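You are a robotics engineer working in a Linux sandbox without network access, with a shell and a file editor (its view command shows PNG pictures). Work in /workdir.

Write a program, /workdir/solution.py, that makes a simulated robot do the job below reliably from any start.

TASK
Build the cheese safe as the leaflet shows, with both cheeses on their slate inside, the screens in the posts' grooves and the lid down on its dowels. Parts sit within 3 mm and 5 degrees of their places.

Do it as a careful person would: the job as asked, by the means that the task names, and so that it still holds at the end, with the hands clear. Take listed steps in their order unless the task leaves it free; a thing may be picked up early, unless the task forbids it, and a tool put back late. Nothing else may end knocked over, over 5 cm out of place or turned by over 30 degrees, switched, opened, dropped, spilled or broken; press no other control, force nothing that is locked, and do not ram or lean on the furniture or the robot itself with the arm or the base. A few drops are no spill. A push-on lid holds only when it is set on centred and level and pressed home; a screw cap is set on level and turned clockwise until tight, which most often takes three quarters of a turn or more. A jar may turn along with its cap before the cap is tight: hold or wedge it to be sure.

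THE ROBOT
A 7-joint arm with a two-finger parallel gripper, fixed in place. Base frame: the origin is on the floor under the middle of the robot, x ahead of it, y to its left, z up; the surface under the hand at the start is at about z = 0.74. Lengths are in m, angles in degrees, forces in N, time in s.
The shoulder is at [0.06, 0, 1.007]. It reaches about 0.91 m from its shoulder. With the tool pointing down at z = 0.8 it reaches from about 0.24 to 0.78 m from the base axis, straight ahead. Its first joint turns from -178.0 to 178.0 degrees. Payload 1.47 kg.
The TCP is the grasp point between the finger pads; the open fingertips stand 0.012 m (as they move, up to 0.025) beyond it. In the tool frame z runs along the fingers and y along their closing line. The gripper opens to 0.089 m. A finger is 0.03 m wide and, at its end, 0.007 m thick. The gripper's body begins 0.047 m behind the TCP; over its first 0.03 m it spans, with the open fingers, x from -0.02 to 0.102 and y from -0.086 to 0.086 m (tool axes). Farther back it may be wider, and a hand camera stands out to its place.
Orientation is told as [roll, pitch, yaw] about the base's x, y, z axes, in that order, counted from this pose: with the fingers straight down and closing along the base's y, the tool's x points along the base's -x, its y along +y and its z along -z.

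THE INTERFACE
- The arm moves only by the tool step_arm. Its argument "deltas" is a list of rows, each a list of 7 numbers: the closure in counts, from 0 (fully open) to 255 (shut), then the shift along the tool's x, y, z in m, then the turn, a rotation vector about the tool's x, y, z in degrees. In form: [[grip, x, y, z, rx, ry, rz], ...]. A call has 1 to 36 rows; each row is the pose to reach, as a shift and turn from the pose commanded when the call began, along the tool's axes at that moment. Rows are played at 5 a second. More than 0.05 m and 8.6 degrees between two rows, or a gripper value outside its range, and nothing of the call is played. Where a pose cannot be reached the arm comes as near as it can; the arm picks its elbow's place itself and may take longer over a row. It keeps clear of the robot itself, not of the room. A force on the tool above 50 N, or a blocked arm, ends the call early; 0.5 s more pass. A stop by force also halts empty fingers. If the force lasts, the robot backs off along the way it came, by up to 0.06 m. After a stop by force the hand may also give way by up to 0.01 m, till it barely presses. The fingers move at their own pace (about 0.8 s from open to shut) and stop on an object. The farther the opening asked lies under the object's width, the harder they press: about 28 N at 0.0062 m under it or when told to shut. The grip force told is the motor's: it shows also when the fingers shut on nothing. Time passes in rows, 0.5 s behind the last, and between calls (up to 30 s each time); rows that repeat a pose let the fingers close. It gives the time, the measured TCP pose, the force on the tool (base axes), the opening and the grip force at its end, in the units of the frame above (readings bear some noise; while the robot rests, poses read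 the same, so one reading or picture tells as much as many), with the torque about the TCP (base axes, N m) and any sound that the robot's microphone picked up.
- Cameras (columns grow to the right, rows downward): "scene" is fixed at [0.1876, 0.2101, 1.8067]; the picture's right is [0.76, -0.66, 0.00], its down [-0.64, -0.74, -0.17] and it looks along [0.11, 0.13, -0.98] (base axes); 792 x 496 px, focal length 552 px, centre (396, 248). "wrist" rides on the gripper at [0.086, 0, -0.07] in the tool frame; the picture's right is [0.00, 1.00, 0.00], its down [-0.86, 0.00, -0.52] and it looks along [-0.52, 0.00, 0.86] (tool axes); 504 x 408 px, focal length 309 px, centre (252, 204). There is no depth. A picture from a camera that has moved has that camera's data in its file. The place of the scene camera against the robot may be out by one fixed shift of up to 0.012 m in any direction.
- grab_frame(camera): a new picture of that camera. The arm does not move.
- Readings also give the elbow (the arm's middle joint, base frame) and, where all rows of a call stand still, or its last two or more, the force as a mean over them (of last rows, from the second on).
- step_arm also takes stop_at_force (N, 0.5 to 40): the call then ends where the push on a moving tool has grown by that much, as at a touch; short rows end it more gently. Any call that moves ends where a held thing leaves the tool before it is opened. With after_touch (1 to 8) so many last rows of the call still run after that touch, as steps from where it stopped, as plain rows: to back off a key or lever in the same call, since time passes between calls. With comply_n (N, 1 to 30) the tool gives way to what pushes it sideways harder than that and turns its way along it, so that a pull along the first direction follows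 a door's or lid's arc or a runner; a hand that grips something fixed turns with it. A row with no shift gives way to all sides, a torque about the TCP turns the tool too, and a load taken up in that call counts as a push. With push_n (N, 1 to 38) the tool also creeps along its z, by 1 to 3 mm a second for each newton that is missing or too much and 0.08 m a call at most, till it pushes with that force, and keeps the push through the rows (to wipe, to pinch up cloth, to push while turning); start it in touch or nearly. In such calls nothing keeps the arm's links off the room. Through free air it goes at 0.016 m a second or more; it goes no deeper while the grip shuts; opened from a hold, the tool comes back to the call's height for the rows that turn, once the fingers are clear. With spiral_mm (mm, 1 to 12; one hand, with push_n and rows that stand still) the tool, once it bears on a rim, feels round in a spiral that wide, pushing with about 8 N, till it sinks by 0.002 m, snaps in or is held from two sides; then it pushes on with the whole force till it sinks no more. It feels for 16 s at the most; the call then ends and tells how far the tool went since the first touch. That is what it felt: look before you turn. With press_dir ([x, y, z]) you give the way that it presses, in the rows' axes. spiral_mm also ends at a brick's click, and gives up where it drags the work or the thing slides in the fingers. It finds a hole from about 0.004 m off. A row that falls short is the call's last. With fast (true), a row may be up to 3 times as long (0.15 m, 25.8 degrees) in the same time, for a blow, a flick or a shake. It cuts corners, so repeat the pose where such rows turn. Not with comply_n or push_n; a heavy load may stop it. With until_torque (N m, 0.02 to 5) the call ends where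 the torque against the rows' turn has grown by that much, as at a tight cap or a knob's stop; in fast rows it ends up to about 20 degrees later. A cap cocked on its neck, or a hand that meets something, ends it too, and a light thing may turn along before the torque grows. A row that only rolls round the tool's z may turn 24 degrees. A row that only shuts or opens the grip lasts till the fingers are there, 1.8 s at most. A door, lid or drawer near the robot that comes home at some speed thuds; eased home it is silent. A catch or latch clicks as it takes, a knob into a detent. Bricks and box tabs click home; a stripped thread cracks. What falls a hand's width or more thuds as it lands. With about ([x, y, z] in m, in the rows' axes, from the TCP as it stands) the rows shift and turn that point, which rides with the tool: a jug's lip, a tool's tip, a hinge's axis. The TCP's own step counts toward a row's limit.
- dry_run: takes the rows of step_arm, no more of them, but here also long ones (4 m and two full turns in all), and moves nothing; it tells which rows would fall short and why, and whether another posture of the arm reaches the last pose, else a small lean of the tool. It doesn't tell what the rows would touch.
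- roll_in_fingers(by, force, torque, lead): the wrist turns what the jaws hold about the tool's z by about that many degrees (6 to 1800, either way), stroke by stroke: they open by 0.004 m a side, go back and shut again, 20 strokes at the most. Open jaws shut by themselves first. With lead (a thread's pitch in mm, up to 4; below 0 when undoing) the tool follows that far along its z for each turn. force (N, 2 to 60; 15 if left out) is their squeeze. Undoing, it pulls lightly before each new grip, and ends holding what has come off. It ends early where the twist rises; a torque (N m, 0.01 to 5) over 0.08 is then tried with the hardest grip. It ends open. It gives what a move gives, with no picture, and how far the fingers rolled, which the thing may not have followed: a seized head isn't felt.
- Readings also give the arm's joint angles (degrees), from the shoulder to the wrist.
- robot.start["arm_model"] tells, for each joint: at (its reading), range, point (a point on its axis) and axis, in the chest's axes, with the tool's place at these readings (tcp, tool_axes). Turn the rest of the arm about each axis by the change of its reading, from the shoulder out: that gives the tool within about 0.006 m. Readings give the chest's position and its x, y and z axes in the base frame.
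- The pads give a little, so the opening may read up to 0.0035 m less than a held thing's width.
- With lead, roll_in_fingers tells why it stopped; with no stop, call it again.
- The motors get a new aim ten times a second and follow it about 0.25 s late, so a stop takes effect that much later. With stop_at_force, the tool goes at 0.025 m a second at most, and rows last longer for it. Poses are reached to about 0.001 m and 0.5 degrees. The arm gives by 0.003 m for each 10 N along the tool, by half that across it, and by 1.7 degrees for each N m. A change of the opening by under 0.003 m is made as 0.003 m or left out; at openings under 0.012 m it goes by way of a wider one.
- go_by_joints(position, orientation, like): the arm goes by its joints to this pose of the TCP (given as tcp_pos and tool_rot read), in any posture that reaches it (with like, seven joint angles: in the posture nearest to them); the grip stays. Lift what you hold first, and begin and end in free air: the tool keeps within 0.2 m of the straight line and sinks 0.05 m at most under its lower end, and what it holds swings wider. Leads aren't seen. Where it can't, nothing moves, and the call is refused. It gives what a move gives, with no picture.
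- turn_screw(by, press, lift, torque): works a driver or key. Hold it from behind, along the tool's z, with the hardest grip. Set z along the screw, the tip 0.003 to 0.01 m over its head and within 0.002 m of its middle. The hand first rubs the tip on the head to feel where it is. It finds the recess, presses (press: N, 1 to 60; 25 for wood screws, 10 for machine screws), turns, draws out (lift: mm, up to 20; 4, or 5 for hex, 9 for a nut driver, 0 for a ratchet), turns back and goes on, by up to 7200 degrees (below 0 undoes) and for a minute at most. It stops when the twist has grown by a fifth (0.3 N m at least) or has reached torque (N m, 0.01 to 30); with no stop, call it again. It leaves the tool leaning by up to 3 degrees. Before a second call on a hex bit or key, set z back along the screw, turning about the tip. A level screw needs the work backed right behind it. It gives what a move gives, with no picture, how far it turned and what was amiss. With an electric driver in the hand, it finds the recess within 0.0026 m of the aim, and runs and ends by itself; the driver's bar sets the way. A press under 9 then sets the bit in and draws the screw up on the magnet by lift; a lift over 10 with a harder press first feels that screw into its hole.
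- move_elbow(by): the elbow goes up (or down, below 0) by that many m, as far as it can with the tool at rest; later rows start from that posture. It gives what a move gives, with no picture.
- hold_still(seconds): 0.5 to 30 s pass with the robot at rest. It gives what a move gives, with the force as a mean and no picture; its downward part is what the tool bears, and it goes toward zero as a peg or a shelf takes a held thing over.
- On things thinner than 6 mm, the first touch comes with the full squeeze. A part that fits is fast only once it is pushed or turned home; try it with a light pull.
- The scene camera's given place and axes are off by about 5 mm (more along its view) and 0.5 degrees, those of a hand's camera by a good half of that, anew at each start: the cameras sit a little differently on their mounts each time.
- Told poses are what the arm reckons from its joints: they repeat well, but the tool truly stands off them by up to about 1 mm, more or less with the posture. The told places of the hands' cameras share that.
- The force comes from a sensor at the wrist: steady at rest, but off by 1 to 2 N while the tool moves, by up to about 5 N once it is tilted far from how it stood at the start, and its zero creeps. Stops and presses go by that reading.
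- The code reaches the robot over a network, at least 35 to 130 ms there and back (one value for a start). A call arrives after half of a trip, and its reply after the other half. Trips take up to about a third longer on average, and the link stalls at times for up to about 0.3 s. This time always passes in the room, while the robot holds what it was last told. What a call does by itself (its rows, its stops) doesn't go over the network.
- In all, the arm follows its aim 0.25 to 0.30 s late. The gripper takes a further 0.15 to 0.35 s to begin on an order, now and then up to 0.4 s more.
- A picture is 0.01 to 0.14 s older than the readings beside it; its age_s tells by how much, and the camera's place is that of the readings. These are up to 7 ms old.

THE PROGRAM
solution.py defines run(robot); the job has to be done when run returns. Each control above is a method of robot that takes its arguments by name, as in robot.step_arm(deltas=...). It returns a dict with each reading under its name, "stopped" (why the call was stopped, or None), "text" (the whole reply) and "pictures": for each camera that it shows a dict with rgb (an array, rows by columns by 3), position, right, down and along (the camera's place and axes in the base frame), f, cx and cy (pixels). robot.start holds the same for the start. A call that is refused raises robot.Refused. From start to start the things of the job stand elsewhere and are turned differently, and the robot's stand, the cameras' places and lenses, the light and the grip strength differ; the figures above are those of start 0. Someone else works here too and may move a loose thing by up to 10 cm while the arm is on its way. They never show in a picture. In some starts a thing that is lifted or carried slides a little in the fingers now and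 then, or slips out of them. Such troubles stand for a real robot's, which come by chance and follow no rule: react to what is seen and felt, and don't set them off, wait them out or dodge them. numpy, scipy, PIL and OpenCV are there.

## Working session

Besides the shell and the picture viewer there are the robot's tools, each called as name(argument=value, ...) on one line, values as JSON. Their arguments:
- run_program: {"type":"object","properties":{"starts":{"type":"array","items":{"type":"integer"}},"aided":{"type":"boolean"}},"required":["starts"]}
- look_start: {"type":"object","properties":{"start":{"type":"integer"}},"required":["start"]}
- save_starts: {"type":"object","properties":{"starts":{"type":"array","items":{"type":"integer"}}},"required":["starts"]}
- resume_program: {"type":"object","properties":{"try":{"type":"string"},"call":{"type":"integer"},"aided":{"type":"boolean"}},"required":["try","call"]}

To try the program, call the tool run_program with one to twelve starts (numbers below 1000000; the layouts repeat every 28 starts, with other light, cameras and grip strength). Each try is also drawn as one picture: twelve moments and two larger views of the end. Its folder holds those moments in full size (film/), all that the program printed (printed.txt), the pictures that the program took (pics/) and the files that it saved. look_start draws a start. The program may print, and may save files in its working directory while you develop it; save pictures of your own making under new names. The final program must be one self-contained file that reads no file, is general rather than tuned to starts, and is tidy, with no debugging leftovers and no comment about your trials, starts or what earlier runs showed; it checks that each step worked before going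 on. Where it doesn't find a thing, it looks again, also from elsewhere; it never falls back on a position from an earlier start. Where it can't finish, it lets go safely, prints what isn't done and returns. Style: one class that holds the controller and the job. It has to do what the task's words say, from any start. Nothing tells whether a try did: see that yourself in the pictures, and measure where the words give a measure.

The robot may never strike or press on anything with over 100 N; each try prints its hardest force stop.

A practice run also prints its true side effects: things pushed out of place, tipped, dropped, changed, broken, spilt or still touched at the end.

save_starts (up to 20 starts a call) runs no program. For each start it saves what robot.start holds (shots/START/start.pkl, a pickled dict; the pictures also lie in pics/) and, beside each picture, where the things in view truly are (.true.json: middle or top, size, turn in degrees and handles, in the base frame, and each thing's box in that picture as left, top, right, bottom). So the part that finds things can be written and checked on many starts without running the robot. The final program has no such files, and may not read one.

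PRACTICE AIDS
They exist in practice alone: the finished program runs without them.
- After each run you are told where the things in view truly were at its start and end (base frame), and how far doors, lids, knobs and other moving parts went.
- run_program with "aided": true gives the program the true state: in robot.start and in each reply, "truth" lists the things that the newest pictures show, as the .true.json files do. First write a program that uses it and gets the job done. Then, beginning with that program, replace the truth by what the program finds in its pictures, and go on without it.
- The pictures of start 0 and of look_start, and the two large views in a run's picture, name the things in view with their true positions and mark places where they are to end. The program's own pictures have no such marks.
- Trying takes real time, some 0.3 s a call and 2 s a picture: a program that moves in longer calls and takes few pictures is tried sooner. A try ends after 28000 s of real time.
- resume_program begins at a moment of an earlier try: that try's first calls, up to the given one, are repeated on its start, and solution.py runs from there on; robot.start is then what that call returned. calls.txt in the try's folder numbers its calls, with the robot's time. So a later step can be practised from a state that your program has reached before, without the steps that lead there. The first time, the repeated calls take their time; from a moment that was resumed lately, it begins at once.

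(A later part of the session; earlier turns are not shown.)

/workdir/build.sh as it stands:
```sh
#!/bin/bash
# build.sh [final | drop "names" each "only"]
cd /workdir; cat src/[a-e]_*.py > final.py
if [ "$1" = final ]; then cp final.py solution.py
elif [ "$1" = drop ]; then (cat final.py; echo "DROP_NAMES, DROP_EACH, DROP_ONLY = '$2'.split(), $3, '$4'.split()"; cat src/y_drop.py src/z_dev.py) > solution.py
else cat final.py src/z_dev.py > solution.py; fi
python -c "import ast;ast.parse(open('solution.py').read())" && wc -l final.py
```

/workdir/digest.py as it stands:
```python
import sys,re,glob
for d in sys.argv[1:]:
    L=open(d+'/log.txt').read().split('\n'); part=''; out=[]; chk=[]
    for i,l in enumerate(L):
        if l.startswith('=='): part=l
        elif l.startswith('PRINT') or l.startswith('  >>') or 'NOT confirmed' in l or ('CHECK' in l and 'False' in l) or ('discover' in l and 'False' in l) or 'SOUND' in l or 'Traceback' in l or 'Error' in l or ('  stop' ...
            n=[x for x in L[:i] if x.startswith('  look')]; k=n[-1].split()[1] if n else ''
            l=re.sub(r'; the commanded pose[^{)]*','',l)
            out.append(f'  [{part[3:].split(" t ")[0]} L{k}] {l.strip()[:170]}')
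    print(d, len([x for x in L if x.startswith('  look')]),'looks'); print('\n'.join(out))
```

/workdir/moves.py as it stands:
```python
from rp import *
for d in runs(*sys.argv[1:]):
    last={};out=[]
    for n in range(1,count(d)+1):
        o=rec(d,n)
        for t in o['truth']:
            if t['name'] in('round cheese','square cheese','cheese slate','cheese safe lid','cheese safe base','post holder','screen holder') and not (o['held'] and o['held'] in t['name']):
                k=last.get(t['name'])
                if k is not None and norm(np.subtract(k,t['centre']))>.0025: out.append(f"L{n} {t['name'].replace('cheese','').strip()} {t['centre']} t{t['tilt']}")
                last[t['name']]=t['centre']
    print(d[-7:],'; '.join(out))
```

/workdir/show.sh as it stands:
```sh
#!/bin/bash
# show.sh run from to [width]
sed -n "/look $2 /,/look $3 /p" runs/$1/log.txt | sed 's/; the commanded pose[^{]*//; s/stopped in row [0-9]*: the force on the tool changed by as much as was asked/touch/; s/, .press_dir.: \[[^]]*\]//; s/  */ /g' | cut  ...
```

run_program(starts=[40,41,42,43,45,46,47,48,49,50,51,52], aided=true)

```text
start 40: the program ran to its end; ended at 925 s after 452 calls; force stops 0; side effects: none; picture: runs/027_start40/film.png
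truly, at the start (base frame, m): cheese safe base middle [0.384, 0.402, 0.75], turned 25.0 degrees; grooved post middle [0.011, 0.616, 0.818], turned -35.0 degrees; grooved post middle [0.058, 0.583, 0.818], turned -35.0 degrees; grooved post middle [0.106, 0.549, 0.818], turned -35.0 degrees; grooved post middle [0.153, 0.516, 0.818], turned -35.0 degrees; short screen middle [0.154, 0.633, 0.805], turned -52.0 degrees; short screen middle [0.186, 0.657, 0.805], turned -52.0 degrees; long screen middle [0.217, 0.682, 0.805], turned -52.0 degrees; long screen middle [0.249, 0.706, 0.805], turned -52.0 degrees; cheese slate middle [0.455, 0.107, 0.775], turned -59.0 degrees; round cheese middle [0.496, -0.022, 0.755], turned 128.0 degrees; square cheese middle [0.632, 0.06, 0.753], turned -50.0 degrees; cheese safe lid middle [0.577, 0.219, 0.762], turned -46.0 degrees; post holder middle [0.082, 0.566, 0.75], turned -35.0 degrees; screen holder middle [0.201, 0.669, 0.754], turned -52.0 degrees
truly, at the end (base frame, m): cheese safe base middle [0.384, 0.402, 0.75], turned 25.0 degrees; grooved post middle [0.333, 0.308, 0.818], turned -65.0 degrees; grooved post middle [0.28, 0.426, 0.818], turned -65.0 degrees; grooved post middle [0.488, 0.378, 0.818], turned -65.0 degrees; grooved post middle [0.434, 0.496, 0.818], turned -155.0 degrees; long screen middle [0.412, 0.344, 0.817], turned -156.0 degrees; cheese safe lid middle [0.384, 0.402, 0.897], turned 24.0 degrees; cheese safe leaflet middle [0.561, 0.625, 0.873], turned -40.0 degrees
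long screen: the arm was stopped (stopped in row 6: the held thing left the tool; the commanded pose is now the measured one); trying again
long screen: the fingers met something; trying again
long screen: the fingers met something; trying again
long screen: the fingers didn't get it; trying again
long screen: the fingers met something; trying again
long screen: the fingers met something; trying again
long screen: the fingers didn't get it; trying again
long screen: the fingers didn't get it; trying again
The cheese safe is built.

start 41: the program ran to its end; ended at 573 s after 306 calls; force stops 0; side effects: none; picture: runs/027_start41/film.png
truly, at the start (base frame, m): cheese safe base middle [0.447, 0.39, 0.75], turned 75.0 degrees; grooved post middle [0.108, 0.568, 0.818], turned -53.0 degrees; grooved post middle [0.143, 0.521, 0.818], turned -53.0 degrees; grooved post middle [0.177, 0.474, 0.818], turned -53.0 degrees; grooved post middle [0.212, 0.428, 0.818], turned -53.0 degrees; short screen middle [0.244, 0.567, 0.805], turned -55.0 degrees; short screen middle [0.277, 0.59, 0.805], turned -55.0 degrees; long screen middle [0.309, 0.613, 0.805], turned -55.0 degrees; long screen middle [0.342, 0.636, 0.805], turned -55.0 degrees; cheese slate middle [0.426, 0.091, 0.775], turned 130.0 degrees; round cheese middle [0.287, 0.2, 0.755], turned -166.0 degrees; square cheese middle [0.591, -0.019, 0.753], turned -69.0 degrees; cheese safe lid middle [0.653, 0.189, 0.762], turned -32.0 degrees; cheese safe leaflet middle [0.705, 0.516, 0.873], turned -46.0 degrees; screen holder middle [0.293, 0.601, 0.754], turned -55.0 degrees; post holder middle [0.16, 0.498, 0.75], turned -53.0 degrees
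truly, at the end (base frame, m): cheese safe base middle [0.447, 0.39, 0.75], turned 75.0 degrees; grooved post middle [0.362, 0.324, 0.818], turned -15.0 degrees; grooved post middle [0.488, 0.291, 0.818], turned -104.0 degrees; grooved post middle [0.405, 0.489, 0.818], turned -15.0 degrees; grooved post middle [0.531, 0.456, 0.818], turned -14.0 degrees; long screen middle [0.384, 0.407, 0.817], turned 76.0 degrees; cheese safe lid middle [0.447, 0.39, 0.897], turned 75.0 degrees; cheese safe leaflet middle [0.705, 0.516, 0.873], turned -46.0 degrees; screen holder middle [0.292, 0.601, 0.754], turned -55.0 degrees
The cheese safe is built.

start 42: the program ran to its end; ended at 583 s after 300 calls; force stops 0; side effects: none; picture: runs/027_start42/film.png
truly, at the start (base frame, m): cheese safe base middle [0.366, 0.494, 0.75], turned 33.0 degrees; grooved post middle [-0.084, 0.595, 0.818], turned -40.0 degrees; grooved post middle [-0.04, 0.557, 0.818], turned -40.0 degrees; grooved post middle [0.004, 0.52, 0.818], turned -40.0 degrees; grooved post middle [0.048, 0.482, 0.818], turned -40.0 degrees; short screen middle [0.131, 0.651, 0.805], turned -51.0 degrees; short screen middle [0.162, 0.676, 0.805], turned -51.0 degrees; long screen middle [0.193, 0.701, 0.805], turned -51.0 degrees; long screen middle [0.225, 0.726, 0.805], turned -51.0 degrees; cheese slate middle [0.407, 0.152, 0.775], turned -35.0 degrees; round cheese middle [0.548, 0.084, 0.755], turned 26.0 degrees; square cheese middle [0.512, 0.207, 0.753], turned 174.0 degrees; cheese safe lid middle [0.607, 0.311, 0.762], turned -44.0 degrees
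truly, at the end (base frame, m): cheese safe base middle [0.366, 0.494, 0.75], turned 33.0 degrees; grooved post middle [0.331, 0.392, 0.818], turned -56.0 degrees; grooved post middle [0.26, 0.501, 0.818], turned -57.0 degrees; grooved post middle [0.473, 0.486, 0.818], turned -58.0 degrees; grooved post middle [0.401, 0.595, 0.818], turned -146.0 degrees; long screen middle [0.403, 0.44, 0.817], turned -146.0 degrees; cheese safe lid middle [0.367, 0.494, 0.897], turned 33.0 degrees; cheese safe leaflet middle [0.579, 0.656, 0.873], turned -38.0 degrees; screen holder middle [0.178, 0.689, 0.754], turned -51.0 degrees
The cheese safe is built.

start 43: the program ran to its end; ended at 528 s after 287 calls; force stops 0; side effects: none; picture: runs/027_start43/film.png
truly, at the start (base frame, m): cheese safe base middle [0.381, 0.318, 0.75], turned -121.0 degrees; grooved post middle [0.053, 0.537, 0.818], turned -31.0 degrees; grooved post middle [0.103, 0.507, 0.818], turned -31.0 degrees; grooved post middle [0.153, 0.477, 0.818], turned -31.0 degrees; grooved post middle [0.202, 0.447, 0.818], turned -31.0 degrees; short screen middle [0.266, 0.554, 0.805], turned -33.0 degrees; short screen middle [0.287, 0.588, 0.805], turned -33.0 degrees; long screen middle [0.309, 0.621, 0.805], turned -33.0 degrees; long screen middle [0.331, 0.655, 0.805], turned -33.0 degrees; cheese slate middle [0.529, 0.125, 0.775], turned -72.0 degrees; round cheese middle [0.495, -0.015, 0.755], turned 159.0 degrees; square cheese middle [0.613, 0.028, 0.753], turned 65.0 degrees; cheese safe lid middle [0.757, 0.209, 0.762], turned 57.0 degrees; post holder middle [0.128, 0.492, 0.75], turned -31.0 degrees; screen holder middle [0.298, 0.605, 0.754], turned -33.0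 degrees
truly, at the end (base frame, m): cheese safe base middle [0.381, 0.318, 0.75], turned -121.0 degrees; grooved post middle [0.282, 0.278, 0.818], turned -31.0 degrees; grooved post middle [0.393, 0.212, 0.818], turned -31.0 degrees; grooved post middle [0.368, 0.425, 0.818], turned -31.0 degrees; grooved post middle [0.48, 0.358, 0.818], turned -120.0 degrees; long screen middle [0.437, 0.285, 0.817], turned 59.0 degrees; cheese safe lid middle [0.381, 0.319, 0.897], turned 59.0 degrees
The cheese safe is built.

start 45: the program ran to its end; ended at 559 s after 316 calls; force stops 0; side effects: none; picture: runs/027_start45/film.png
truly, at the start (base frame, m): cheese safe base middle [0.239, 0.426, 0.75], turned 151.0 degrees; grooved post middle [-0.022, 0.647, 0.818], turned -38.0 degrees; grooved post middle [0.024, 0.612, 0.818], turned -38.0 degrees; grooved post middle [0.07, 0.576, 0.818], turned -38.0 degrees; grooved post middle [0.116, 0.541, 0.818], turned -38.0 degrees; short screen middle [0.182, 0.627, 0.805], turned -30.0 degrees; short screen middle [0.202, 0.662, 0.805], turned -30.0 degrees; long screen middle [0.222, 0.696, 0.805], turned -30.0 degrees; long screen middle [0.242, 0.731, 0.805], turned -30.0 degrees; cheese slate middle [0.45, 0.29, 0.775], turned -23.0 degrees; round cheese middle [0.578, 0.334, 0.755], turned -58.0 degrees; square cheese middle [0.598, 0.175, 0.753], turned -58.0 degrees; cheese safe lid middle [0.476, 0.554, 0.762], turned 157.0 degrees
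truly, at the end (base frame, m): cheese safe base middle [0.239, 0.426, 0.75], turned 151.0 degrees; grooved post middle [0.282, 0.328, 0.818], turned -29.0 degrees; grooved post middle [0.133, 0.41, 0.818], turned -29.0 degrees; grooved post middle [0.345, 0.442, 0.818], turned -30.0 degrees; grooved post middle [0.196, 0.524, 0.818], turned -119.0 degrees; short screen middle [0.314, 0.386, 0.817], turned -119.0 degrees; cheese safe lid middle [0.239, 0.426, 0.897], turned 151.0 degrees; screen holder middle [0.214, 0.682, 0.754], turned -30.0 degrees; post holder middle [0.047, 0.594, 0.75], turned -38.0 degrees
The cheese safe is built.

start 46: the program ran to its end; ended at 538 s after 307 calls; force stops 0; side effects: none; picture: runs/027_start46/film.png
truly, at the start (base frame, m): cheese safe base middle [0.352, 0.382, 0.75], turned -129.0 degrees; grooved post middle [0.081, 0.629, 0.818], turned -78.0 degrees; grooved post middle [0.094, 0.573, 0.818], turned -78.0 degrees; grooved post middle [0.106, 0.516, 0.818], turned -78.0 degrees; grooved post middle [0.119, 0.459, 0.818], turned -78.0 degrees; short screen middle [0.241, 0.62, 0.805], turned -56.0 degrees; short screen middle [0.275, 0.643, 0.805], turned -56.0 degrees; long screen middle [0.308, 0.665, 0.805], turned -56.0 degrees; long screen middle [0.341, 0.688, 0.805], turned -56.0 degrees; cheese slate middle [0.387, 0.105, 0.775], turned -79.0 degrees; round cheese middle [0.391, -0.042, 0.755], turned 121.0 degrees; square cheese middle [0.485, -0.013, 0.753], turned -40.0 degrees; cheese safe lid middle [0.649, 0.215, 0.762], turned -54.0 degrees; post holder middle [0.1, 0.544, 0.75], turned -78.0 degrees
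truly, at the end (base frame, m): cheese safe base middle [0.352, 0.382, 0.75], turned -129.0 degrees; grooved post middle [0.348, 0.275, 0.818], turned -130.0 degrees; grooved post middle [0.247, 0.357, 0.818], turned -129.0 degrees; grooved post middle [0.456, 0.406, 0.818], turned -129.0 degrees; grooved post middle [0.356, 0.489, 0.818], turned -129.0 degrees; short screen middle [0.298, 0.316, 0.817], turned -39.0 degrees; long screen middle [0.403, 0.341, 0.817], turned -130.0 degrees; cheese safe lid middle [0.352, 0.382, 0.897], turned 50.0 degrees; cheese safe leaflet middle [0.583, 0.636, 0.873], turned -58.0 degrees; screen holder middle [0.291, 0.654, 0.754], turned -56.0 degrees
The cheese safe is built.

start 47: the program ran to its end; ended at 527 s after 299 calls; force stops 0; side effects: none; picture: runs/027_start47/film.png
truly, at the start (base frame, m): cheese safe base middle [0.376, 0.391, 0.75], turned 53.0 degrees; grooved post middle [-0.008, 0.482, 0.818], turned -18.0 degrees; grooved post middle [0.047, 0.465, 0.818], turned -18.0 degrees; grooved post middle [0.102, 0.447, 0.818], turned -18.0 degrees; grooved post middle [0.157, 0.429, 0.818], turned -18.0 degrees; short screen middle [0.188, 0.526, 0.805], turned -48.0 degrees; short screen middle [0.218, 0.552, 0.805], turned -48.0 degrees; long screen middle [0.248, 0.579, 0.805], turned -48.0 degrees; long screen middle [0.277, 0.606, 0.805], turned -48.0 degrees; cheese slate middle [0.453, 0.17, 0.775], turned -33.0 degrees; round cheese middle [0.602, 0.132, 0.755], turned -126.0 degrees; square cheese middle [0.565, 0.036, 0.753], turned -134.0 degrees; cheese safe lid middle [0.63, 0.291, 0.762], turned -47.0 degrees
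truly, at the end (base frame, m): cheese safe base middle [0.376, 0.391, 0.75], turned 53.0 degrees; grooved post middle [0.273, 0.362, 0.818], turned -37.0 degrees; grooved post middle [0.376, 0.284, 0.818], turned -37.0 degrees; grooved post middle [0.375, 0.498, 0.818], turned -37.0 degrees; grooved post middle [0.479, 0.42, 0.818], turned -37.0 degrees; long screen middle [0.428, 0.352, 0.817], turned 53.0 degrees; cheese safe lid middle [0.377, 0.391, 0.897], turned 53.0 degrees; cheese safe leaflet middle [0.543, 0.662, 0.873], turned -29.0 degrees; screen holder middle [0.232, 0.565, 0.754], turned -48.0 degrees
The cheese safe is built.

start 48: the program ran to its end; ended at 538 s after 302 calls; force stops 0; side effects: none; picture: runs/027_start48/film.png
truly, at the start (base frame, m): cheese safe base middle [0.338, 0.505, 0.75], turned 39.0 degrees; grooved post middle [-0.001, 0.525, 0.818], turned -48.0 degrees; grooved post middle [0.037, 0.482, 0.818], turned -48.0 degrees; grooved post middle [0.076, 0.438, 0.818], turned -48.0 degrees; grooved post middle [0.114, 0.395, 0.818], turned -48.0 degrees; short screen middle [0.181, 0.648, 0.805], turned -45.0 degrees; short screen middle [0.209, 0.677, 0.805], turned -45.0 degrees; long screen middle [0.237, 0.705, 0.805], turned -45.0 degrees; long screen middle [0.266, 0.734, 0.805], turned -45.0 degrees; cheese slate middle [0.428, 0.122, 0.775], turned 139.0 degrees; round cheese middle [0.403, 0.345, 0.755], turned 136.0 degrees; square cheese middle [0.249, 0.283, 0.753], turned 55.0 degrees; cheese safe lid middle [0.54, 0.256, 0.762], turned -45.0 degrees; post holder middle [0.057, 0.46, 0.75], turned -48.0 degrees; screen holder middle [0.223, 0.691, 0.754], turned -45.0 degrees
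truly, at the end (base frame, m): cheese safe base middle [0.338, 0.505, 0.75], turned 39.0 degrees; grooved post middle [0.312, 0.401, 0.818], turned -51.0 degrees; grooved post middle [0.231, 0.503, 0.818], turned -51.0 degrees; grooved post middle [0.445, 0.507, 0.818], turned -51.0 degrees; grooved post middle [0.364, 0.609, 0.818], turned -142.0 degrees; short screen middle [0.272, 0.452, 0.817], turned -52.0 degrees; long screen middle [0.379, 0.455, 0.817], turned -141.0 degrees; cheese safe lid middle [0.339, 0.505, 0.897], turned 38.0 degrees; cheese safe leaflet middle [0.598, 0.618, 0.873], turned -52.0 degrees; screen holder middle [0.237, 0.705, 0.754], turned -45.0 degrees; post holder middle [0.056, 0.46, 0.75], turned -48.0 degrees
The cheese safe is built.

start 49: the program ran to its end; ended at 549 s after 308 calls; force stops 0; side effects: none; picture: runs/027_start49/film.png
truly, at the start (base frame, m): cheese safe base middle [0.453, 0.357, 0.75], turned 15.0 degrees; grooved post middle [0.168, 0.626, 0.818], turned -51.0 degrees; grooved post middle [0.205, 0.58, 0.818], turned -51.0 degrees; grooved post middle [0.241, 0.535, 0.818], turned -51.0 degrees; grooved post middle [0.277, 0.49, 0.818], turned -51.0 degrees; short screen middle [0.365, 0.552, 0.805], turned -36.0 degrees; short screen middle [0.389, 0.585, 0.805], turned -36.0 degrees; long screen middle [0.412, 0.617, 0.805], turned -36.0 degrees; long screen middle [0.436, 0.649, 0.805], turned -36.0 degrees; cheese slate middle [0.537, 0.147, 0.775], turned -29.0 degrees; round cheese middle [0.594, 0.022, 0.755], turned -20.0 degrees; square cheese middle [0.526, -0.049, 0.753], turned 91.0 degrees; cheese safe lid middle [0.768, 0.202, 0.762], turned -44.0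 degrees; post holder middle [0.223, 0.558, 0.75], turned -51.0 degrees; screen holder middle [0.401, 0.601, 0.754], turned -36.0 degrees
truly, at the end (base frame, m): cheese safe base middle [0.453, 0.357, 0.75], turned 15.0 degrees; grooved post middle [0.388, 0.272, 0.818], turned -74.0 degrees; grooved post middle [0.353, 0.397, 0.818], turned -75.0 degrees; grooved post middle [0.552, 0.317, 0.818], turned -75.0 degrees; grooved post middle [0.517, 0.442, 0.818], turned -165.0 degrees; short screen middle [0.37, 0.334, 0.817], turned -75.0 degrees; long screen middle [0.471, 0.294, 0.817], turned -165.0 degrees; cheese safe lid middle [0.453, 0.357, 0.897], turned 15.0 degrees; cheese safe leaflet middle [0.704, 0.583, 0.873], turned -57.0 degrees; screen holder middle [0.409, 0.611, 0.754], turned -36.0 degrees
The cheese safe is built.

start 50: the program ran to its end; ended at 545 s after 297 calls; force stops 0; side effects: none; picture: runs/027_start50/film.png
truly, at the start (base frame, m): cheese safe base middle [0.438, 0.396, 0.75], turned -101.0 degrees; grooved post middle [0.055, 0.543, 0.818], turned -49.0 degrees; grooved post middle [0.093, 0.499, 0.818], turned -49.0 degrees; grooved post middle [0.13, 0.455, 0.818], turned -49.0 degrees; grooved post middle [0.168, 0.411, 0.818], turned -49.0 degrees; short screen middle [0.201, 0.583, 0.805], turned -42.0 degrees; short screen middle [0.227, 0.613, 0.805], turned -42.0 degrees; long screen middle [0.254, 0.643, 0.805], turned -42.0 degrees; long screen middle [0.281, 0.672, 0.805], turned -42.0 degrees; cheese slate middle [0.477, 0.103, 0.775], turned -64.0 degrees; round cheese middle [0.622, 0.037, 0.755], turned -97.0 degrees; square cheese middle [0.733, 0.094, 0.753], turned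 -71.0 degrees; cheese safe lid middle [0.657, 0.235, 0.762], turned 45.0 degrees; cheese safe leaflet middle [0.681, 0.556, 0.873], turned -42.0 degrees; post holder middle [0.111, 0.477, 0.75], turned -49.0 degrees; screen holder middle [0.241, 0.628, 0.754], turned -42.0 degrees
truly, at the end (base frame, m): cheese safe base middle [0.438, 0.397, 0.75], turned -101.0 degrees; grooved post middle [0.358, 0.325, 0.818], turned -12.0 degrees; grooved post middle [0.486, 0.301, 0.818], turned -102.0 degrees; grooved post middle [0.39, 0.492, 0.818], turned -11.0 degrees; grooved post middle [0.517, 0.468, 0.818], turned -11.0 degrees; cheese safe lid middle [0.438, 0.397, 0.897], turned 79.0 degrees; cheese safe leaflet middle [0.681, 0.556, 0.873], turned -42.0 degrees
The cheese safe is built.

start 51: the program ran to its end; ended at 591 s after 313 calls; force stops 0; side effects: none; picture: runs/027_start51/film.png
truly, at the start (base frame, m): cheese safe base middle [0.262, 0.484, 0.75], turned 47.0 degrees; grooved post middle [-0.124, 0.576, 0.818], turned -20.0 degrees; grooved post middle [-0.07, 0.556, 0.818], turned -20.0 degrees; grooved post middle [-0.016, 0.536, 0.818], turned -20.0 degrees; grooved post middle [0.039, 0.516, 0.818], turned -20.0 degrees; short screen middle [0.103, 0.617, 0.805], turned -19.0 degrees; short screen middle [0.116, 0.655, 0.805], turned -19.0 degrees; long screen middle [0.129, 0.692, 0.805], turned -19.0 degrees; long screen middle [0.142, 0.73, 0.805], turned -19.0 degrees; cheese slate middle [0.42, 0.198, 0.775], turned 145.0 degrees; round cheese middle [0.577, 0.173, 0.755], turned -172.0 degrees; square cheese middle [0.663, 0.276, 0.753], turned -40.0 degrees; cheese safe lid middle [0.485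, 0.398, 0.762], turned -123.0 degrees; cheese safe leaflet middle [0.545, 0.667, 0.873], turned -32.0 degrees
truly, at the end (base frame, m): cheese safe base middle [0.265, 0.483, 0.75], turned 48.0 degrees; grooved post middle [0.257, 0.377, 0.818], turned -42.0 degrees; grooved post middle [0.16, 0.463, 0.818], turned -41.0 degrees; grooved post middle [0.37, 0.504, 0.818], turned -42.0 degrees; grooved post middle [0.273, 0.59, 0.818], turned -42.0 degrees; short screen middle [0.209, 0.419, 0.817], turned -42.0 degrees; long screen middle [0.313, 0.441, 0.817], turned -132.0 degrees; cheese safe lid middle [0.266, 0.483, 0.897], turned -131.0 degrees; cheese safe leaflet middle [0.545, 0.667, 0.873], turned -32.0 degrees; screen holder middle [0.124, 0.68, 0.754], turned -18.0 degrees; post holder middle [0.025, 0.52, 0.75], turned -25.0 degrees
slate: it has moved; trying again
The cheese safe is built.

start 52: the program ran to its end; ended at 588 s after 317 calls; force stops 0; side effects: none; picture: runs/027_start52/film.png
truly, at the start (base frame, m): cheese safe base middle [0.348, 0.405, 0.75], turned 17.0 degrees; grooved post middle [0.002, 0.578, 0.818], turned -47.0 degrees; grooved post middle [0.041, 0.535, 0.818], turned -47.0 degrees; grooved post middle [0.081, 0.493, 0.818], turned -47.0 degrees; grooved post middle [0.12, 0.45, 0.818], turned -47.0 degrees; short screen middle [0.202, 0.655, 0.805], turned -57.0 degrees; short screen middle [0.235, 0.677, 0.805], turned -57.0 degrees; long screen middle [0.268, 0.699, 0.805], turned -57.0 degrees; long screen middle [0.302, 0.721, 0.805], turned -57.0 degrees; cheese slate middle [0.41, 0.218, 0.775], turned 39.0 degrees; round cheese middle [0.481, -0.04, 0.755], turned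 -171.0 degrees; square cheese middle [0.464, 0.116, 0.753], turned -55.0 degrees; cheese safe lid middle [0.653, 0.243, 0.762], turned -143.0 degrees; cheese safe leaflet middle [0.578, 0.642, 0.873], turned -44.0 degrees
truly, at the end (base frame, m): cheese safe base middle [0.348, 0.405, 0.75], turned 17.0 degrees; grooved post middle [0.286, 0.318, 0.818], turned -163.0 degrees; grooved post middle [0.247, 0.442, 0.818], turned 17.0 degrees; grooved post middle [0.449, 0.369, 0.818], turned -73.0 degrees; grooved post middle [0.41, 0.493, 0.818], turned -162.0 degrees; long screen middle [0.368, 0.343, 0.817], turned -162.0 degrees; cheese slate middle [0.349, 0.405, 0.795], turned 17.0 degrees; cheese safe lid middle [0.349, 0.405, 0.897], turned -163.0 degrees; cheese safe leaflet middle [0.578, 0.642, 0.873], turned -44.0 degrees
The cheese safe is built.
```

```bash
cd /workdir; python digest.py $(ls -dv runs/027_*) | grep -v "confirmed base\|PRACTICE\|is built"
```

```text
runs/027_start40 132 looks
  [long screen L68] stop stopped in row 6: the held thing left the tool{} short [-254.4  -19.2  -34.2   -0.3   -4.2  103.5] F [0.0, -0.3, 0.1] open 0.0 t 455.3 call 233
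  [long screen L68] PRINT long screen: the arm was stopped (stopped in row 6: the held thing left the tool); trying again
  [long screen L69] >> find long screen
  [long screen L73] PRINT long screen: the fingers met something; trying again
  [long screen L74] >> find long screen
  [long screen L78] PRINT long screen: the fingers met something; trying again
  [long screen L79] >> find long screen
  [long screen L83] PRINT long screen: the fingers didn't get it; trying again
  [long screen L84] >> find long screen
  [long screen L88] PRINT long screen: the fingers met something; trying again
  [long screen L89] >> find long screen
  [long screen L93] PRINT long screen: the fingers met something; trying again
  [long screen L94] >> find long screen
  [long screen L98] PRINT long screen: the fingers didn't get it; trying again
  [long screen L99] >> find long screen
  [long screen L103] PRINT long screen: the fingers didn't get it; trying again
  [long screen L104] >> find long screen
runs/027_start41 91 looks
  [long screen L70] CHECK 1 long screen False [-1.   0.1  1.8  0.4 -0.2 -0. ]
runs/027_start42 93 looks
  [short screen L72] >> work_in short screen
runs/027_start43 88 looks
runs/027_start45 94 looks
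  [long screen L73] CHECK 1 long screen False [ 1.4 -0.  -1.7 -0.1  0.5  0.1]
  [long screen L77] >> bring_nearer long screen
runs/027_start46 91 looks
runs/027_start47 94 looks
runs/027_start48 90 looks
  [long screen L74] >> bring_nearer long screen
runs/027_start49 92 looks
  [long screen L76] >> bring_nearer long screen
runs/027_start50 90 looks
runs/027_start51 93 looks
  [post L29] NOT confirmed post holder [0.67]
  [slate L40] NOT confirmed slate [0.32]
  [slate L40] PRINT slate: it has moved; trying again
  [slate L41] >> find slate
  [long screen L79] >> bring_nearer long screen
runs/027_start52 97 looks
  [long screen L77] CHECK 1 long screen False [ 2.1 -0.2 -0.1  0.1  0.3  0.1]
  [long screen L81] >> bring_nearer long screen
```

```bash
cd /workdir && python moves.py 027_start51 027_start40; ./show.sh 027_start40 67 109 | grep -v "match base\|match screen rack" | grep -v "^ match" | head -120
```

```text
 look 67 call 225 t=441.1 z=0.932 r=0.442 tw=-58 tilt=0 J3=18 open=0.0219 gf=0.0
 CHECK 1 short screen True [-0.4 0.1 0.9 0. -0.3 0.2]
== long screen t 441.1 call 225
 grasp tilt 0 effort 0.08 seat 0.03 stretch 0.630
 look 68 call 227 t=445.0 z=0.920 r=0.700 tw=-51 tilt=0 J3=22 open=0.0219 gf=0.0
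 grip 0.0000 -> 0.0057 23.3 F [-0.1, 0.1, 0.2]
 stop stopped in row 6: the held thing left the tool{} short [-254.4 -19.2 -34.2 -0.3 -4.2 103.5] F [0.0, -0.3, 0.1] open 0.0 t 455.3 call 233
PRINT long screen: the arm was stopped (stopped in row 6: the held thing left the tool
 let go; in base [-35.3 324.2 151.1]
 grip 0.0220 -> 0.0219 0.0 F [-0.1, -0.3, 0.0]
 look 69 call 238 t=463.4 z=1.111 r=0.476 tw=-0 tilt=28 J3=15 open=0.0219 gf=0.0
 >> find long screen
 look 70 call 240 t=467.3 z=1.110 r=0.601 tw=0 tilt=28 J3=33 open=0.0888 gf=0.0
 look 71 call 243 t=472.7 z=1.058 r=0.621 tw=-94 tilt=0 J3=41 open=0.0888 gf=0.0
 look 72 call 247 t=481.4 z=1.058 r=0.622 tw=93 tilt=0 J3=-2 open=0.0888 gf=0.1
 discover long screen True ([0.207, 0.695, 0.775], -55, 24, '| vs truth [-0.5 0.5 0. ] yaw -5.5 tilt 24')
 grasp tilt 12 effort 91.99 seat 0.04 stretch 0.757
 look 73 call 250 t=493.9 z=0.936 r=0.765 tw=-48 tilt=17 J3=19 open=0.0225 gf=0.1
 stop touch{'stop_at_force': 5} short [ -9.3 -16.7 42.1 3. -2.1 0.2] F [0.4, 0.0, 2.0] open 0.0225 t 497.5 call 252
PRINT long screen: the fingers met something; trying again
 let go; in base [-39.1 339.7 35.4]
 grip 0.0220 -> 0.0225 0.0 F [0.2, -0.1, 0.1]
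 look 74 call 256 t=504.5 z=1.111 r=0.477 tw=-0 tilt=28 J3=14 open=0.0225 gf=0.0
 >> find long screen
 look 75 call 258 t=508.8 z=1.109 r=0.600 tw=0 tilt=28 J3=32 open=0.0888 gf=0.0
 look 76 call 261 t=514.1 z=0.980 r=0.622 tw=-94 tilt=0 J3=40 open=0.0888 gf=0.0
 look 77 call 265 t=523.1 z=0.980 r=0.622 tw=94 tilt=0 J3=-6 open=0.0888 gf=0.0
 discover long screen True ([0.207, 0.695, 0.775], -54, 22, '| vs truth [-0.8 -0.2 0.2] yaw -4.1 tilt 22')
 grasp tilt 12 effort 54.99 seat 0.55 stretch 0.745
 look 78 call 267 t=531.5 z=0.937 r=0.761 tw=131 tilt=15 J3=-6 open=0.0216 gf=0.1
 stop touch{'stop_at_force': 5} short [ 9.1 15.6 41. -3.1 1.8 0.3] F [0.3, -0.2, -0.1] open 0.0216 t 535.1 call 269
PRINT long screen: the fingers met something; trying again
 let go; in base [-37.6 339.6 34.8]
 grip 0.0220 -> 0.0216 0.1 F [-0.1, -0.6, 0.0]
 look 79 call 274 t=544.0 z=1.110 r=0.477 tw=-0 tilt=28 J3=-17 open=0.0216 gf=0.1
 >> find long screen
 look 80 call 276 t=548.1 z=1.111 r=0.601 tw=-0 tilt=28 J3=-5 open=0.0888 gf=0.1
 look 81 call 278 t=552.5 z=0.981 r=0.622 tw=-94 tilt=0 J3=4 open=0.0888 gf=0.0
 look 82 call 281 t=560.3 z=0.980 r=0.622 tw=93 tilt=0 J3=-32 open=0.0888 gf=0.0
 discover long screen True ([0.207, 0.695, 0.774], -53, 22, '| vs truth [-0.8 0.1 0.6] yaw -4.2 tilt 21')
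 grasp tilt 12 effort 52.97 seat 0.04 stretch 0.742
 look 83 call 285 t=573.9 z=0.935 r=0.761 tw=-50 tilt=16 J3=11 open=0.0216 gf=0.1
 grip 0.0000 -> 0.0168 25.5 F [0.0, 1.6, 1.3]
PRINT long screen: the fingers didn't get it; trying again
 let go; in base [-38.2 340.9 33.9]
 grip 0.0220 -> 0.0216 0.0 F [0.3, -0.1, 0.1]
 look 84 call 292 t=588.0 z=1.110 r=0.476 tw=-0 tilt=28 J3=0 open=0.0216 gf=0.2
 >> find long screen
 look 85 call 294 t=592.0 z=1.110 r=0.600 tw=0 tilt=28 J3=16 open=0.0888 gf=0.1
 look 86 call 296 t=596.3 z=0.980 r=0.621 tw=-94 tilt=0 J3=24 open=0.0888 gf=0.1
 look 87 call 300 t=605.1 z=0.980 r=0.621 tw=93 tilt=0 J3=-10 open=0.0888 gf=0.1
 discover long screen True ([0.204, 0.693, 0.773], 129, 22, '| vs truth [-0.5 0.3 0.6] yaw -3.9 tilt 22')
 grasp tilt 12 effort 53.76 seat 0.04 stretch 0.744
 look 88 call 303 t=617.6 z=0.934 r=0.763 tw=-54 tilt=18 J3=17 open=0.0219 gf=0.2
 stop touch{'stop_at_force': 5} short [ -9.4 -15.5 39. 3. -1.9 0.5] F [0.4, -0.2, 0.5] open 0.0219 t 621.3 call 305
PRINT long screen: the fingers met something; trying again
 let go; in base [-42.1 339.2 33.1]
 grip 0.0220 -> 0.0219 0.1 F [0.3, -0.2, 0.0]
 look 89 call 309 t=628.4 z=1.110 r=0.477 tw=-0 tilt=28 J3=12 open=0.0219 gf=0.3
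 >> find long screen
 look 90 call 311 t=632.5 z=1.110 r=0.600 tw=-0 tilt=28 J3=31 open=0.0888 gf=0.1
 look 91 call 314 t=637.9 z=0.980 r=0.622 tw=-94 tilt=0 J3=36 open=0.0888 gf=0.1
 look 92 call 318 t=646.6 z=0.980 r=0.622 tw=94 tilt=0 J3=-9 open=0.0888 gf=0.1
 discover long screen True ([0.204, 0.693, 0.772], 129, 22, '| vs truth [-0.8 0.1 -0.1] yaw -3.9 tilt 22')
 grasp tilt 12 effort 56.11 seat 0.55 stretch 0.746
 look 93 call 320 t=658.2 z=0.933 r=0.764 tw=126 tilt=19 J3=-6 open=0.0225 gf=0.1
 stop touch{'stop_at_force': 5} short [10.3 16.3 39.1 -3.5 2.1 0.8] F [0.1, -0.6, 0.3] open 0.0225 t 661.7 call 322
PRINT long screen: the fingers met something; trying again
 let go; in base [-42.1 339.6 32.5]
 grip 0.0220 -> 0.0225 0.0 F [0.3, -0.2, 0.1]
 look 94 call 327 t=670.5 z=1.111 r=0.477 tw=0 tilt=28 J3=-17 open=0.0225 gf=0.1
 >> find long screen
 look 95 call 329 t=674.6 z=1.110 r=0.601 tw=-0 tilt=28 J3=-5 open=0.0888 gf=0.0
 look 96 call 331 t=678.9 z=0.980 r=0.622 tw=-94 tilt=0 J3=4 open=0.0888 gf=0.1
 look 97 call 334 t=686.5 z=0.980 r=0.622 tw=94 tilt=0 J3=-32 open=0.0888 gf=0.0
 discover long screen True ([0.203, 0.692, 0.771], 129, 18, '| vs truth [-0.3 -0.1 0.4] yaw -1.9 tilt 18')
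 grasp tilt 12 effort 40.41 seat 0.04 stretch 0.720
 look 98 call 338 t=699.2 z=0.935 r=0.754 tw=-54 tilt=18 J3=14 open=0.0219 gf=0.0
 grip 0.0000 -> 0.0165 25.3 F [-0.3, -0.2, 0.7]
PRINT long screen: the fingers didn't get it; trying again
 let go; in base [-42.8 339.3 30.7]
 grip 0.0220 -> 0.0225 0.0 F [0.2, -0.3, 0.0]
 look 99 call 345 t=717.2 z=1.110 r=0.476 tw=-0 tilt=28 J3=6 open=0.0225 gf=0.1
 >> find long screen
 look 100 call 347 t=721.1 z=1.110 r=0.601 tw=0 tilt=28 J3=22 open=0.0888 gf=0.0
 look 101 call 350 t=726.4 z=0.980 r=0.622 tw=-94 tilt=0 J3=28 open=0.0888 gf=0.1
 look 102 call 354 t=735.3 z=0.980 r=0.622 tw=94 tilt=0 J3=-25 open=0.0888 gf=0.0
 discover long screen True ([0.201, 0.689, 0.77], -49, 20, '| vs truth [-0.7 0.4 -0.4] yaw -2.7 tilt 20')
 grasp tilt 12 effort 42.24 seat 0.04 stretch 0.725
 look 103 call 358 t=748.3 z=0.932 r=0.755 tw=-57 tilt=19 J3=7 open=0.0225 gf=0.0
 grip 0.0000 -> 0.0165 25.2 F [-0.7, -1.1, 0.8]
PRINT long screen: the fingers didn't get it; trying again
 let go; in base [-46.5 336.7 30.3]
 grip 0.0220 -> 0.0219 0.0 F [0.3, -0.3, 0.0]
 look 104 call 365 t=766.7 z=1.111 r=0.476 tw=0 tilt=28 J3=-2 open=0.0219 gf=0.0
 >> find long screen
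 look 105 call 367 t=770.9 z=1.110 r=0.600 tw=0 tilt=28 J3=14 open=0.0888 gf=0.0
 look 106 call 369 t=775.2 z=0.979 r=0.621 tw=-94 tilt=0 J3=22 open=0.0888 gf=0.0
 look 107 call 373 t=783.8 z=0.981 r=0.621 tw=93 tilt=0 J3=-12 open=0.0888 gf=0.0
 discover long screen True ([0.199, 0.692, 0.748], -46, 0, '| vs truth [-0.7 0.3 -0.1] yaw -0.1 tilt 0')
 grasp tilt 0 effort 0.09 seat 0.03 stretch 0.638
 look 108 call 376 t=796.8 z=0.921 r=0.706 tw=-55 tilt=2 J3=13 open=0.0216 gf=0.0
 grip 0.0000 -> 0.0057 24.0 F [-0.2, -0.2, 0.0]
 look 109 call 383 t=811.0 z=1.016 r=0.548 tw=33 tilt=1 J3=-6 open=0.0057 gf=24.0
```

```bash
cd /workdir && cat rp.py; cat tile.py mont.py
```

```text
"""offline replay helpers"""
import pickle,glob,time,sys,os
exec(''.join(open(f).read() for f in sorted(glob.glob('/workdir/src/[a-e]_*.py'))))
np.set_printoptions(precision=2,suppress=True,linewidth=190)
NAMES = {'base': 'cheese safe base', 'post holder': 'post holder', 'screen rack': 'screen holder', 'post': 'grooved post', 'slate': 'cheese slate', 'lid': 'cheese safe lid'}
def builder():
    b=CheeseSafeBuilder(SimpleNamespace(start=dict(tool_rot=[0,0,0],tcp_pos=[.3,.3,1],opening=.08)));b.calibrated=True;return b
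def rec(d,n): return pickle.load(open(f'{d}/L{n:03d}.pkl','rb'))
def count(d): return len(glob.glob(d+'/L*.pkl'))
def L(d,n,corr=None):
    o=rec(d,n);r=o['reading'];a=r['tool_rot']
    pic=dict(o['pictures']['wrist'],rgb=cv2.imread(f'{d}/L{n:03d}.png')[...,::-1].copy())
    v=make_view(pic,pose(*r['tcp_pos'],a[2],a[1],a[0])@DOWN,r['opening'],rec(d,count(d))['corr'] if corr is None else corr)
    v.rgb,v.o,v.truth,v.reading=pic['rgb'],o,o['truth'],r
    return v
def restore(b,v):
    left=list(b.things)
    for name,T in v.o['things']:
        t=next(t for t in left if t.name==name);left=[u for u in left if u is not t];t.pose=T
    b.tool=b.aim=v.tool;b.reading=v.reading
def tpose(t):
    z=t['centre'][2]-0.058 if t['name']=='grooved post' else t['foot_top_z'][0]
    return pose(*t['centre'][:2],z,t['yaw'])
def truths(vs,name):
    out=[]
    for v in vs:
        for t in v.truth:
            if t['name']==NAMES.get(name,name) and not any(norm(np.subtract(t['centre'],u['centre']))<.003 for u in out): out.append(t)
    return out
def mm(A,B,sym=180):
    d=step_between(A,B);return np.r_[d[:3]*1000,d[3:5],wrap(d[5],sym)].round(1)
def overlay(v,items,others=(),size=700,crop=True,pad=10):
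    es=[edge_evidence(m,T,v,[o for o in list(others)+list(items) if o[1] is not T]) for m,T in items];es=[e for e in es if e]
    if not es: return v.rgb[...,::-1].copy()
    uv=np.vstack([e.pixels for e in es]);H,W=v.free.shape
    lo=np.clip(uv.min(0)-pad,0,[W-20,H-20]).astype(int) if crop else np.array([0,0]);hi=np.clip(uv.max(0)+pad,20,[W,H]).astype(int) if crop else np.array([W,H])
    s=size/(hi-lo).max()
    im=cv2.resize(v.rgb[lo[1]:hi[1],lo[0]:hi[0],::-1],None,fx=s,fy=s,interpolation=cv2.INTER_CUBIC)
    for e in es:
        for p,r in zip((e.pixels-lo+.5)*s-.5,e.rim): cv2.circle(im,(int(round(p[0])),int(round(p[1]))),1,(255,0,255) if r else (255,255,0),-1)
    return im
def sheet(ims,name,cols=3):
    h=max(i.shape[0] for i in ims); w=max(i.shape[1] for i in ims)
    ims=[cv2.copyMakeBorder(i,0,h-i.shape[0],0,w-i.shape[1],0) for i in ims]
    while len(ims)%cols: ims.append(ims[0]*0)
    cv2.imwrite(name,np.vstack([np.hstack(ims[i:i+cols]) for i in range(0,len(ims),cols)]))
COL=np.array([(0,220,220),(90,140,200),(80,200,80),(120,100,100),(255,255,255),(0,100,255),(0,0,0),(40,40,110)])
def classes(v): return np.clip(v.shares@COL+np.maximum(0,1-v.shares.sum(-1))[...,None]*np.array([255,0,255]),0,255).astype(np.uint8)
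def runs(*pre): return sorted((d for p in pre for d in glob.glob(f'/workdir/runs/{p}_start*')),key=lambda d:(d.split('_')[0],int(d.split('start')[1])))
import pickle, numpy as np, cv2, json
for k,rng in enumerate([range(0,9),range(9,18),range(18,28)]):
    ims=[]
    for s in rng:
        d=pickle.load(open(f'shots/{s}/start.pkl','rb'))
        im=d['pictures']['scene']['rgb'][:,:,::-1].copy()
        cv2.putText(im,str(s),(10,40),0,1.2,(0,255,0),2)
        ims.append(cv2.resize(im,(634,397),interpolation=cv2.INTER_AREA))
    while len(ims)%3: ims.append(ims[0]*0)
    cv2.imwrite(f'v/tile{k}.jpg',np.vstack([np.hstack(ims[i:i+3]) for i in range(0,len(ims),3)]))
for s in range(40):
    d=pickle.load(open(f'shots/{s}/start.pkl','rb'))
    t=json.load(open(f'shots/{s}/pics/000_scene.true.json'))['things']
    print(s,d['tcp_pos'],d['chest position'],np.round(d['pictures']['scene']['position'],2),d['pictures']['scene']['f'],d['pictures']['wrist']['f'])
    seen=set()
    o=''
    for x in t:
        if x['name'] in seen: continue
        seen.add(x['name'])
        o+=' %s %.2f %.2f %d;'%(x['name'].replace('cheese ','').replace('safe ','')[:8],x['centre'][0],x['centre'][1],x['yaw'])
    if s<28: print('   ',o)
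import collections
c=collections.Counter()
for s in range(40):
    for x in json.load(open(f'shots/{s}/pics/000_scene.true.json'))['things']:
        c[(x['name'],tuple(x['size']),tuple(x['foot_top_z']))]+=1
for k in sorted(c): print(k,c[k])
import sys,cv2,numpy as np,os
# mont.py out cols scale files
out,cols,sc=sys.argv[1],int(sys.argv[2]),float(sys.argv[3])
ims=[]
for f in sys.argv[4:]:
    im=cv2.imread(f); im=cv2.resize(im,None,fx=sc,fy=sc,interpolation=cv2.INTER_CUBIC if sc>1 else cv2.INTER_AREA)
    cv2.putText(im,os.path.basename(f)[:-4],(5,18),0,0.6,(0,255,0),2); ims.append(im)
h=max(i.shape[0] for i in ims); w=max(i.shape[1] for i in ims)
ims=[cv2.copyMakeBorder(i,0,h-i.shape[0],0,w-i.shape[1],0) for i in ims]
while len(ims)%cols: ims.append(ims[0]*0)
cv2.imwrite(out,np.vstack([np.hstack(ims[i:i+cols]) for i in range(0,len(ims),cols)]),[cv2.IMWRITE_JPEG_QUALITY,92])
```

```bash
cd /workdir && python moves.py 027 | cut -c1-420; for d in $(ls -dv runs/0*_start*); do if [ -f $d/log.txt ] && ! grep -q "PRACTICE DROP" $d/log.txt; then n=$(grep -c "left the tool" $d/log.txt); if [ $n -gt 0 ]; then echo "$d $(grep 'PRINT' $d/log.txt | grep 'left the tool\|slipped' | cut -c7-30 | tr '\n' '|')"; fi; fi; done; ls runs | cut -d_ -f1 | uniq -c | tr '\n' ' '
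```

```text
start40 L41 slate [0.383, 0.402, 0.795] t0; L49 round [0.35, 0.386, 0.781] t0; L55 square [0.418, 0.417, 0.779] t0; L85 screen holder [0.198, 0.666, 0.754] t0; L100 screen holder [0.197, 0.663, 0.754] t0; L105 screen holder [0.2, 0.663, 0.754] t0; L129 safe lid [0.384, 0.402, 0.897] t0
start41 L41 slate [0.447, 0.39, 0.795] t0; L49 round [0.436, 0.353, 0.781] t0; L54 square [0.456, 0.425, 0.779] t0; L88 safe lid [0.447, 0.39, 0.897] t0
start42 L47 slate [0.366, 0.494, 0.795] t0; L55 round [0.334, 0.473, 0.781] t0; L62 square [0.397, 0.515, 0.779] t0; L90 safe lid [0.367, 0.494, 0.897] t0
start43 L42 slate [0.381, 0.318, 0.795] t0; L50 round [0.4, 0.351, 0.781] t0; L56 square [0.361, 0.285, 0.779] t0; L85 safe lid [0.381, 0.319, 0.897] t0
start45 L40 slate [0.239, 0.426, 0.795] t0; L49 round [0.273, 0.408, 0.781] t0; L55 square [0.206, 0.444, 0.779] t0; L78 screen holder [0.214, 0.682, 0.754] t0; L91 safe lid [0.239, 0.426, 0.897] t0
start46 L42 slate [0.352, 0.382, 0.795] t0; L51 round [0.376, 0.412, 0.781] t0; L57 square [0.327, 0.351, 0.779] t0; L88 safe lid [0.352, 0.382, 0.897] t0
start47 L49 slate [0.377, 0.39, 0.795] t0; L57 round [0.354, 0.361, 0.781] t0; L62 square [0.399, 0.421, 0.779] t0; L91 safe lid [0.377, 0.391, 0.897] t0
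start48 L42 slate [0.339, 0.505, 0.795] t0; L51 round [0.309, 0.482, 0.781] t0; L56 square [0.367, 0.529, 0.779] t0; L75 screen holder [0.237, 0.705, 0.754] t0; L87 safe lid [0.339, 0.505, 0.897] t0
start49 L42 slate [0.453, 0.357, 0.795] t0; L50 round [0.416, 0.347, 0.781] t0; L55 square [0.489, 0.367, 0.779] t0; L77 screen holder [0.409, 0.611, 0.754] t0; L89 safe lid [0.453, 0.357, 0.897] t0
start50 L46 slate [0.438, 0.397, 0.795] t0; L54 round [0.444, 0.435, 0.781] t0; L59 square [0.43, 0.36, 0.779] t0; L87 safe lid [0.438, 0.397, 0.897] t0
start51 L24 safe base [0.265, 0.483, 0.75] t0; L28 post holder [0.025, 0.52, 0.75] t0; L40 slate [0.364, 0.254, 0.775] t0; L49 slate [0.265, 0.483, 0.795] t0; L57 round [0.24, 0.456, 0.781] t0; L63 square [0.29, 0.511, 0.779] t0; L80 screen holder [0.124, 0.68, 0.754] t0; L90 safe lid [0.266, 0.483, 0.897] t0
start52 L46 slate [0.349, 0.405, 0.795] t0; L54 round [0.314, 0.394, 0.781] t0; L59 square [0.384, 0.416, 0.779] t0; L83 screen holder [0.255, 0.691, 0.754] t0; L94 safe lid [0.349, 0.405, 0.897] t0
runs/012_start7 
runs/012_start12 
runs/014_start1 square cheese: the arm w|
runs/014_start2 slate: the arm was stopp|
runs/015_start7 post: the arm was stoppe|
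runs/015_start8 post: the arm was stoppe|
runs/015_start10 post: the arm was stoppe|
runs/016_start7 round cheese: the arm wa|
runs/016_start9 slate: the arm was stopp|
runs/016_start10 round cheese: the arm wa|
runs/018_start11 square cheese: the arm w|
runs/027_start40 long screen: the arm was|
      1 002       1 004       1 005       1 006       1 007       1 008       1 009       2 010      12 011       6 012      10 013       3 014       8 015       5 016       1 017      12 018       3 019       6 020       6 021       8 022       8 023       1 024       7 025       1 026      12 027 
```

```bash
cd /workdir && ./show.sh 027_start51 21 25 | cut -c1-140; ./build.sh drop "post" 1 "post"
```

```text
 look 21 call 61 t=136.6 z=0.923 r=0.570 tw=33 tilt=0 J3=13 open=0.0422 gf=0.0
 match post holder q=0.95 moved [-0. 0.1 0.6 0. 0. 0. ] | vs truth [0.5 0.3 0.6] yaw -0.1 tilt 0
 match post q=0.94 moved [-0.1 0.2 0.2 0.1 0. 0. ] | vs truth [ 0.3 0.1 -0. ] yaw -0.1 tilt 0
 grip 0.0000 -> 0.0241 28.1 F [-0.3, 0.1, -0.1]
 look 22 call 66 t=143.8 z=0.869 r=0.571 tw=33 tilt=0 J3=13 open=0.0241 gf=28.0
 match post q=0.89 moved [-0.1 0.7 0.7 0.1 0.3 0.1] | vs truth [ 0.9 0.3 -0. ] yaw -0.1 tilt 0
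 match post q=0.75 moved [-0.1 -0.3 2.6 -1. 0.2 -0.2] | vs truth [ 0.8 0.4 -2.1] yaw -0.4 tilt 0
 match base q=0.00 moved [0. 0. 0. 0. 0. 0.] | vs truth [ 0.1 -0.1 0. ] yaw 0.1 tilt 0
 NOT confirmed base [0.45]
 HELD post True [ -0.5 0.1 -91.2] tilt 0.2 foot z 0.0382 T [0.03, -0.01, 0.0]
 look 23 call 68 t=146.3 z=0.869 r=0.554 tw=33 tilt=0 J3=13 open=0.0241 gf=27.7
 match post q=0.90 moved [ 0. 0.3 0.3 -0.2 0. 0. ] | vs truth [1. 0.2 0.2] yaw -0.5 tilt 0
 match post q=0.76 moved [ 0. -0.8 2.1 -1.2 -0. -0.2] | vs truth [ 1. 0.1 -2.1] yaw -0.6 tilt 0
 match base q=0.00 moved [0. 0. 0. 0. 0. 0.] | vs truth [ 0.1 -0.1 0. ] yaw 0.1 tilt 0
 NOT confirmed base [0.45]
 HELD post True [ -0.8 0.1 -90.8] tilt 0.2 foot z 0.0385 T [-0.01, -0.02, 0.0]
 stop touch{'stop_at_force': 3} short [10.2 51.9 0.9 0.3 -0.1 4.5] F [0.5, -0.4, -0.6] open 0.0241 t 151.8 call 69
 look 24 call 70 t=151.8 z=0.869 r=0.507 tw=33 tilt=1 J3=10 open=0.0241 gf=27.6
 match post q=0.53 moved [-0.1 1.1 0.3 0.4 0.1 -0. ] | vs truth [ 0.6 0. 18.4] yaw 0.0 tilt 1
 match post q=0.89 moved [ -0.1 0.4 -13.9 -0.5 0.1 -0.1] | vs truth [0.8 0.2 0.2] yaw -0.1 tilt 1
 match base q=0.83 moved [ 1.9 -3.4 0. 0. 0. 1. ] | vs truth [0.8 0.1 0. ] yaw 0.2 tilt 0
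 HELD post True [ -1.2 -0.1 -108.8] tilt 0.7 foot z 0.0204 T [0.04, -0.03, 0.02]
 look 25 call 72 t=156.0 z=0.886 r=0.486 tw=32 tilt=1 J3=8 open=0.0241 gf=28.4
1334 final.py
```

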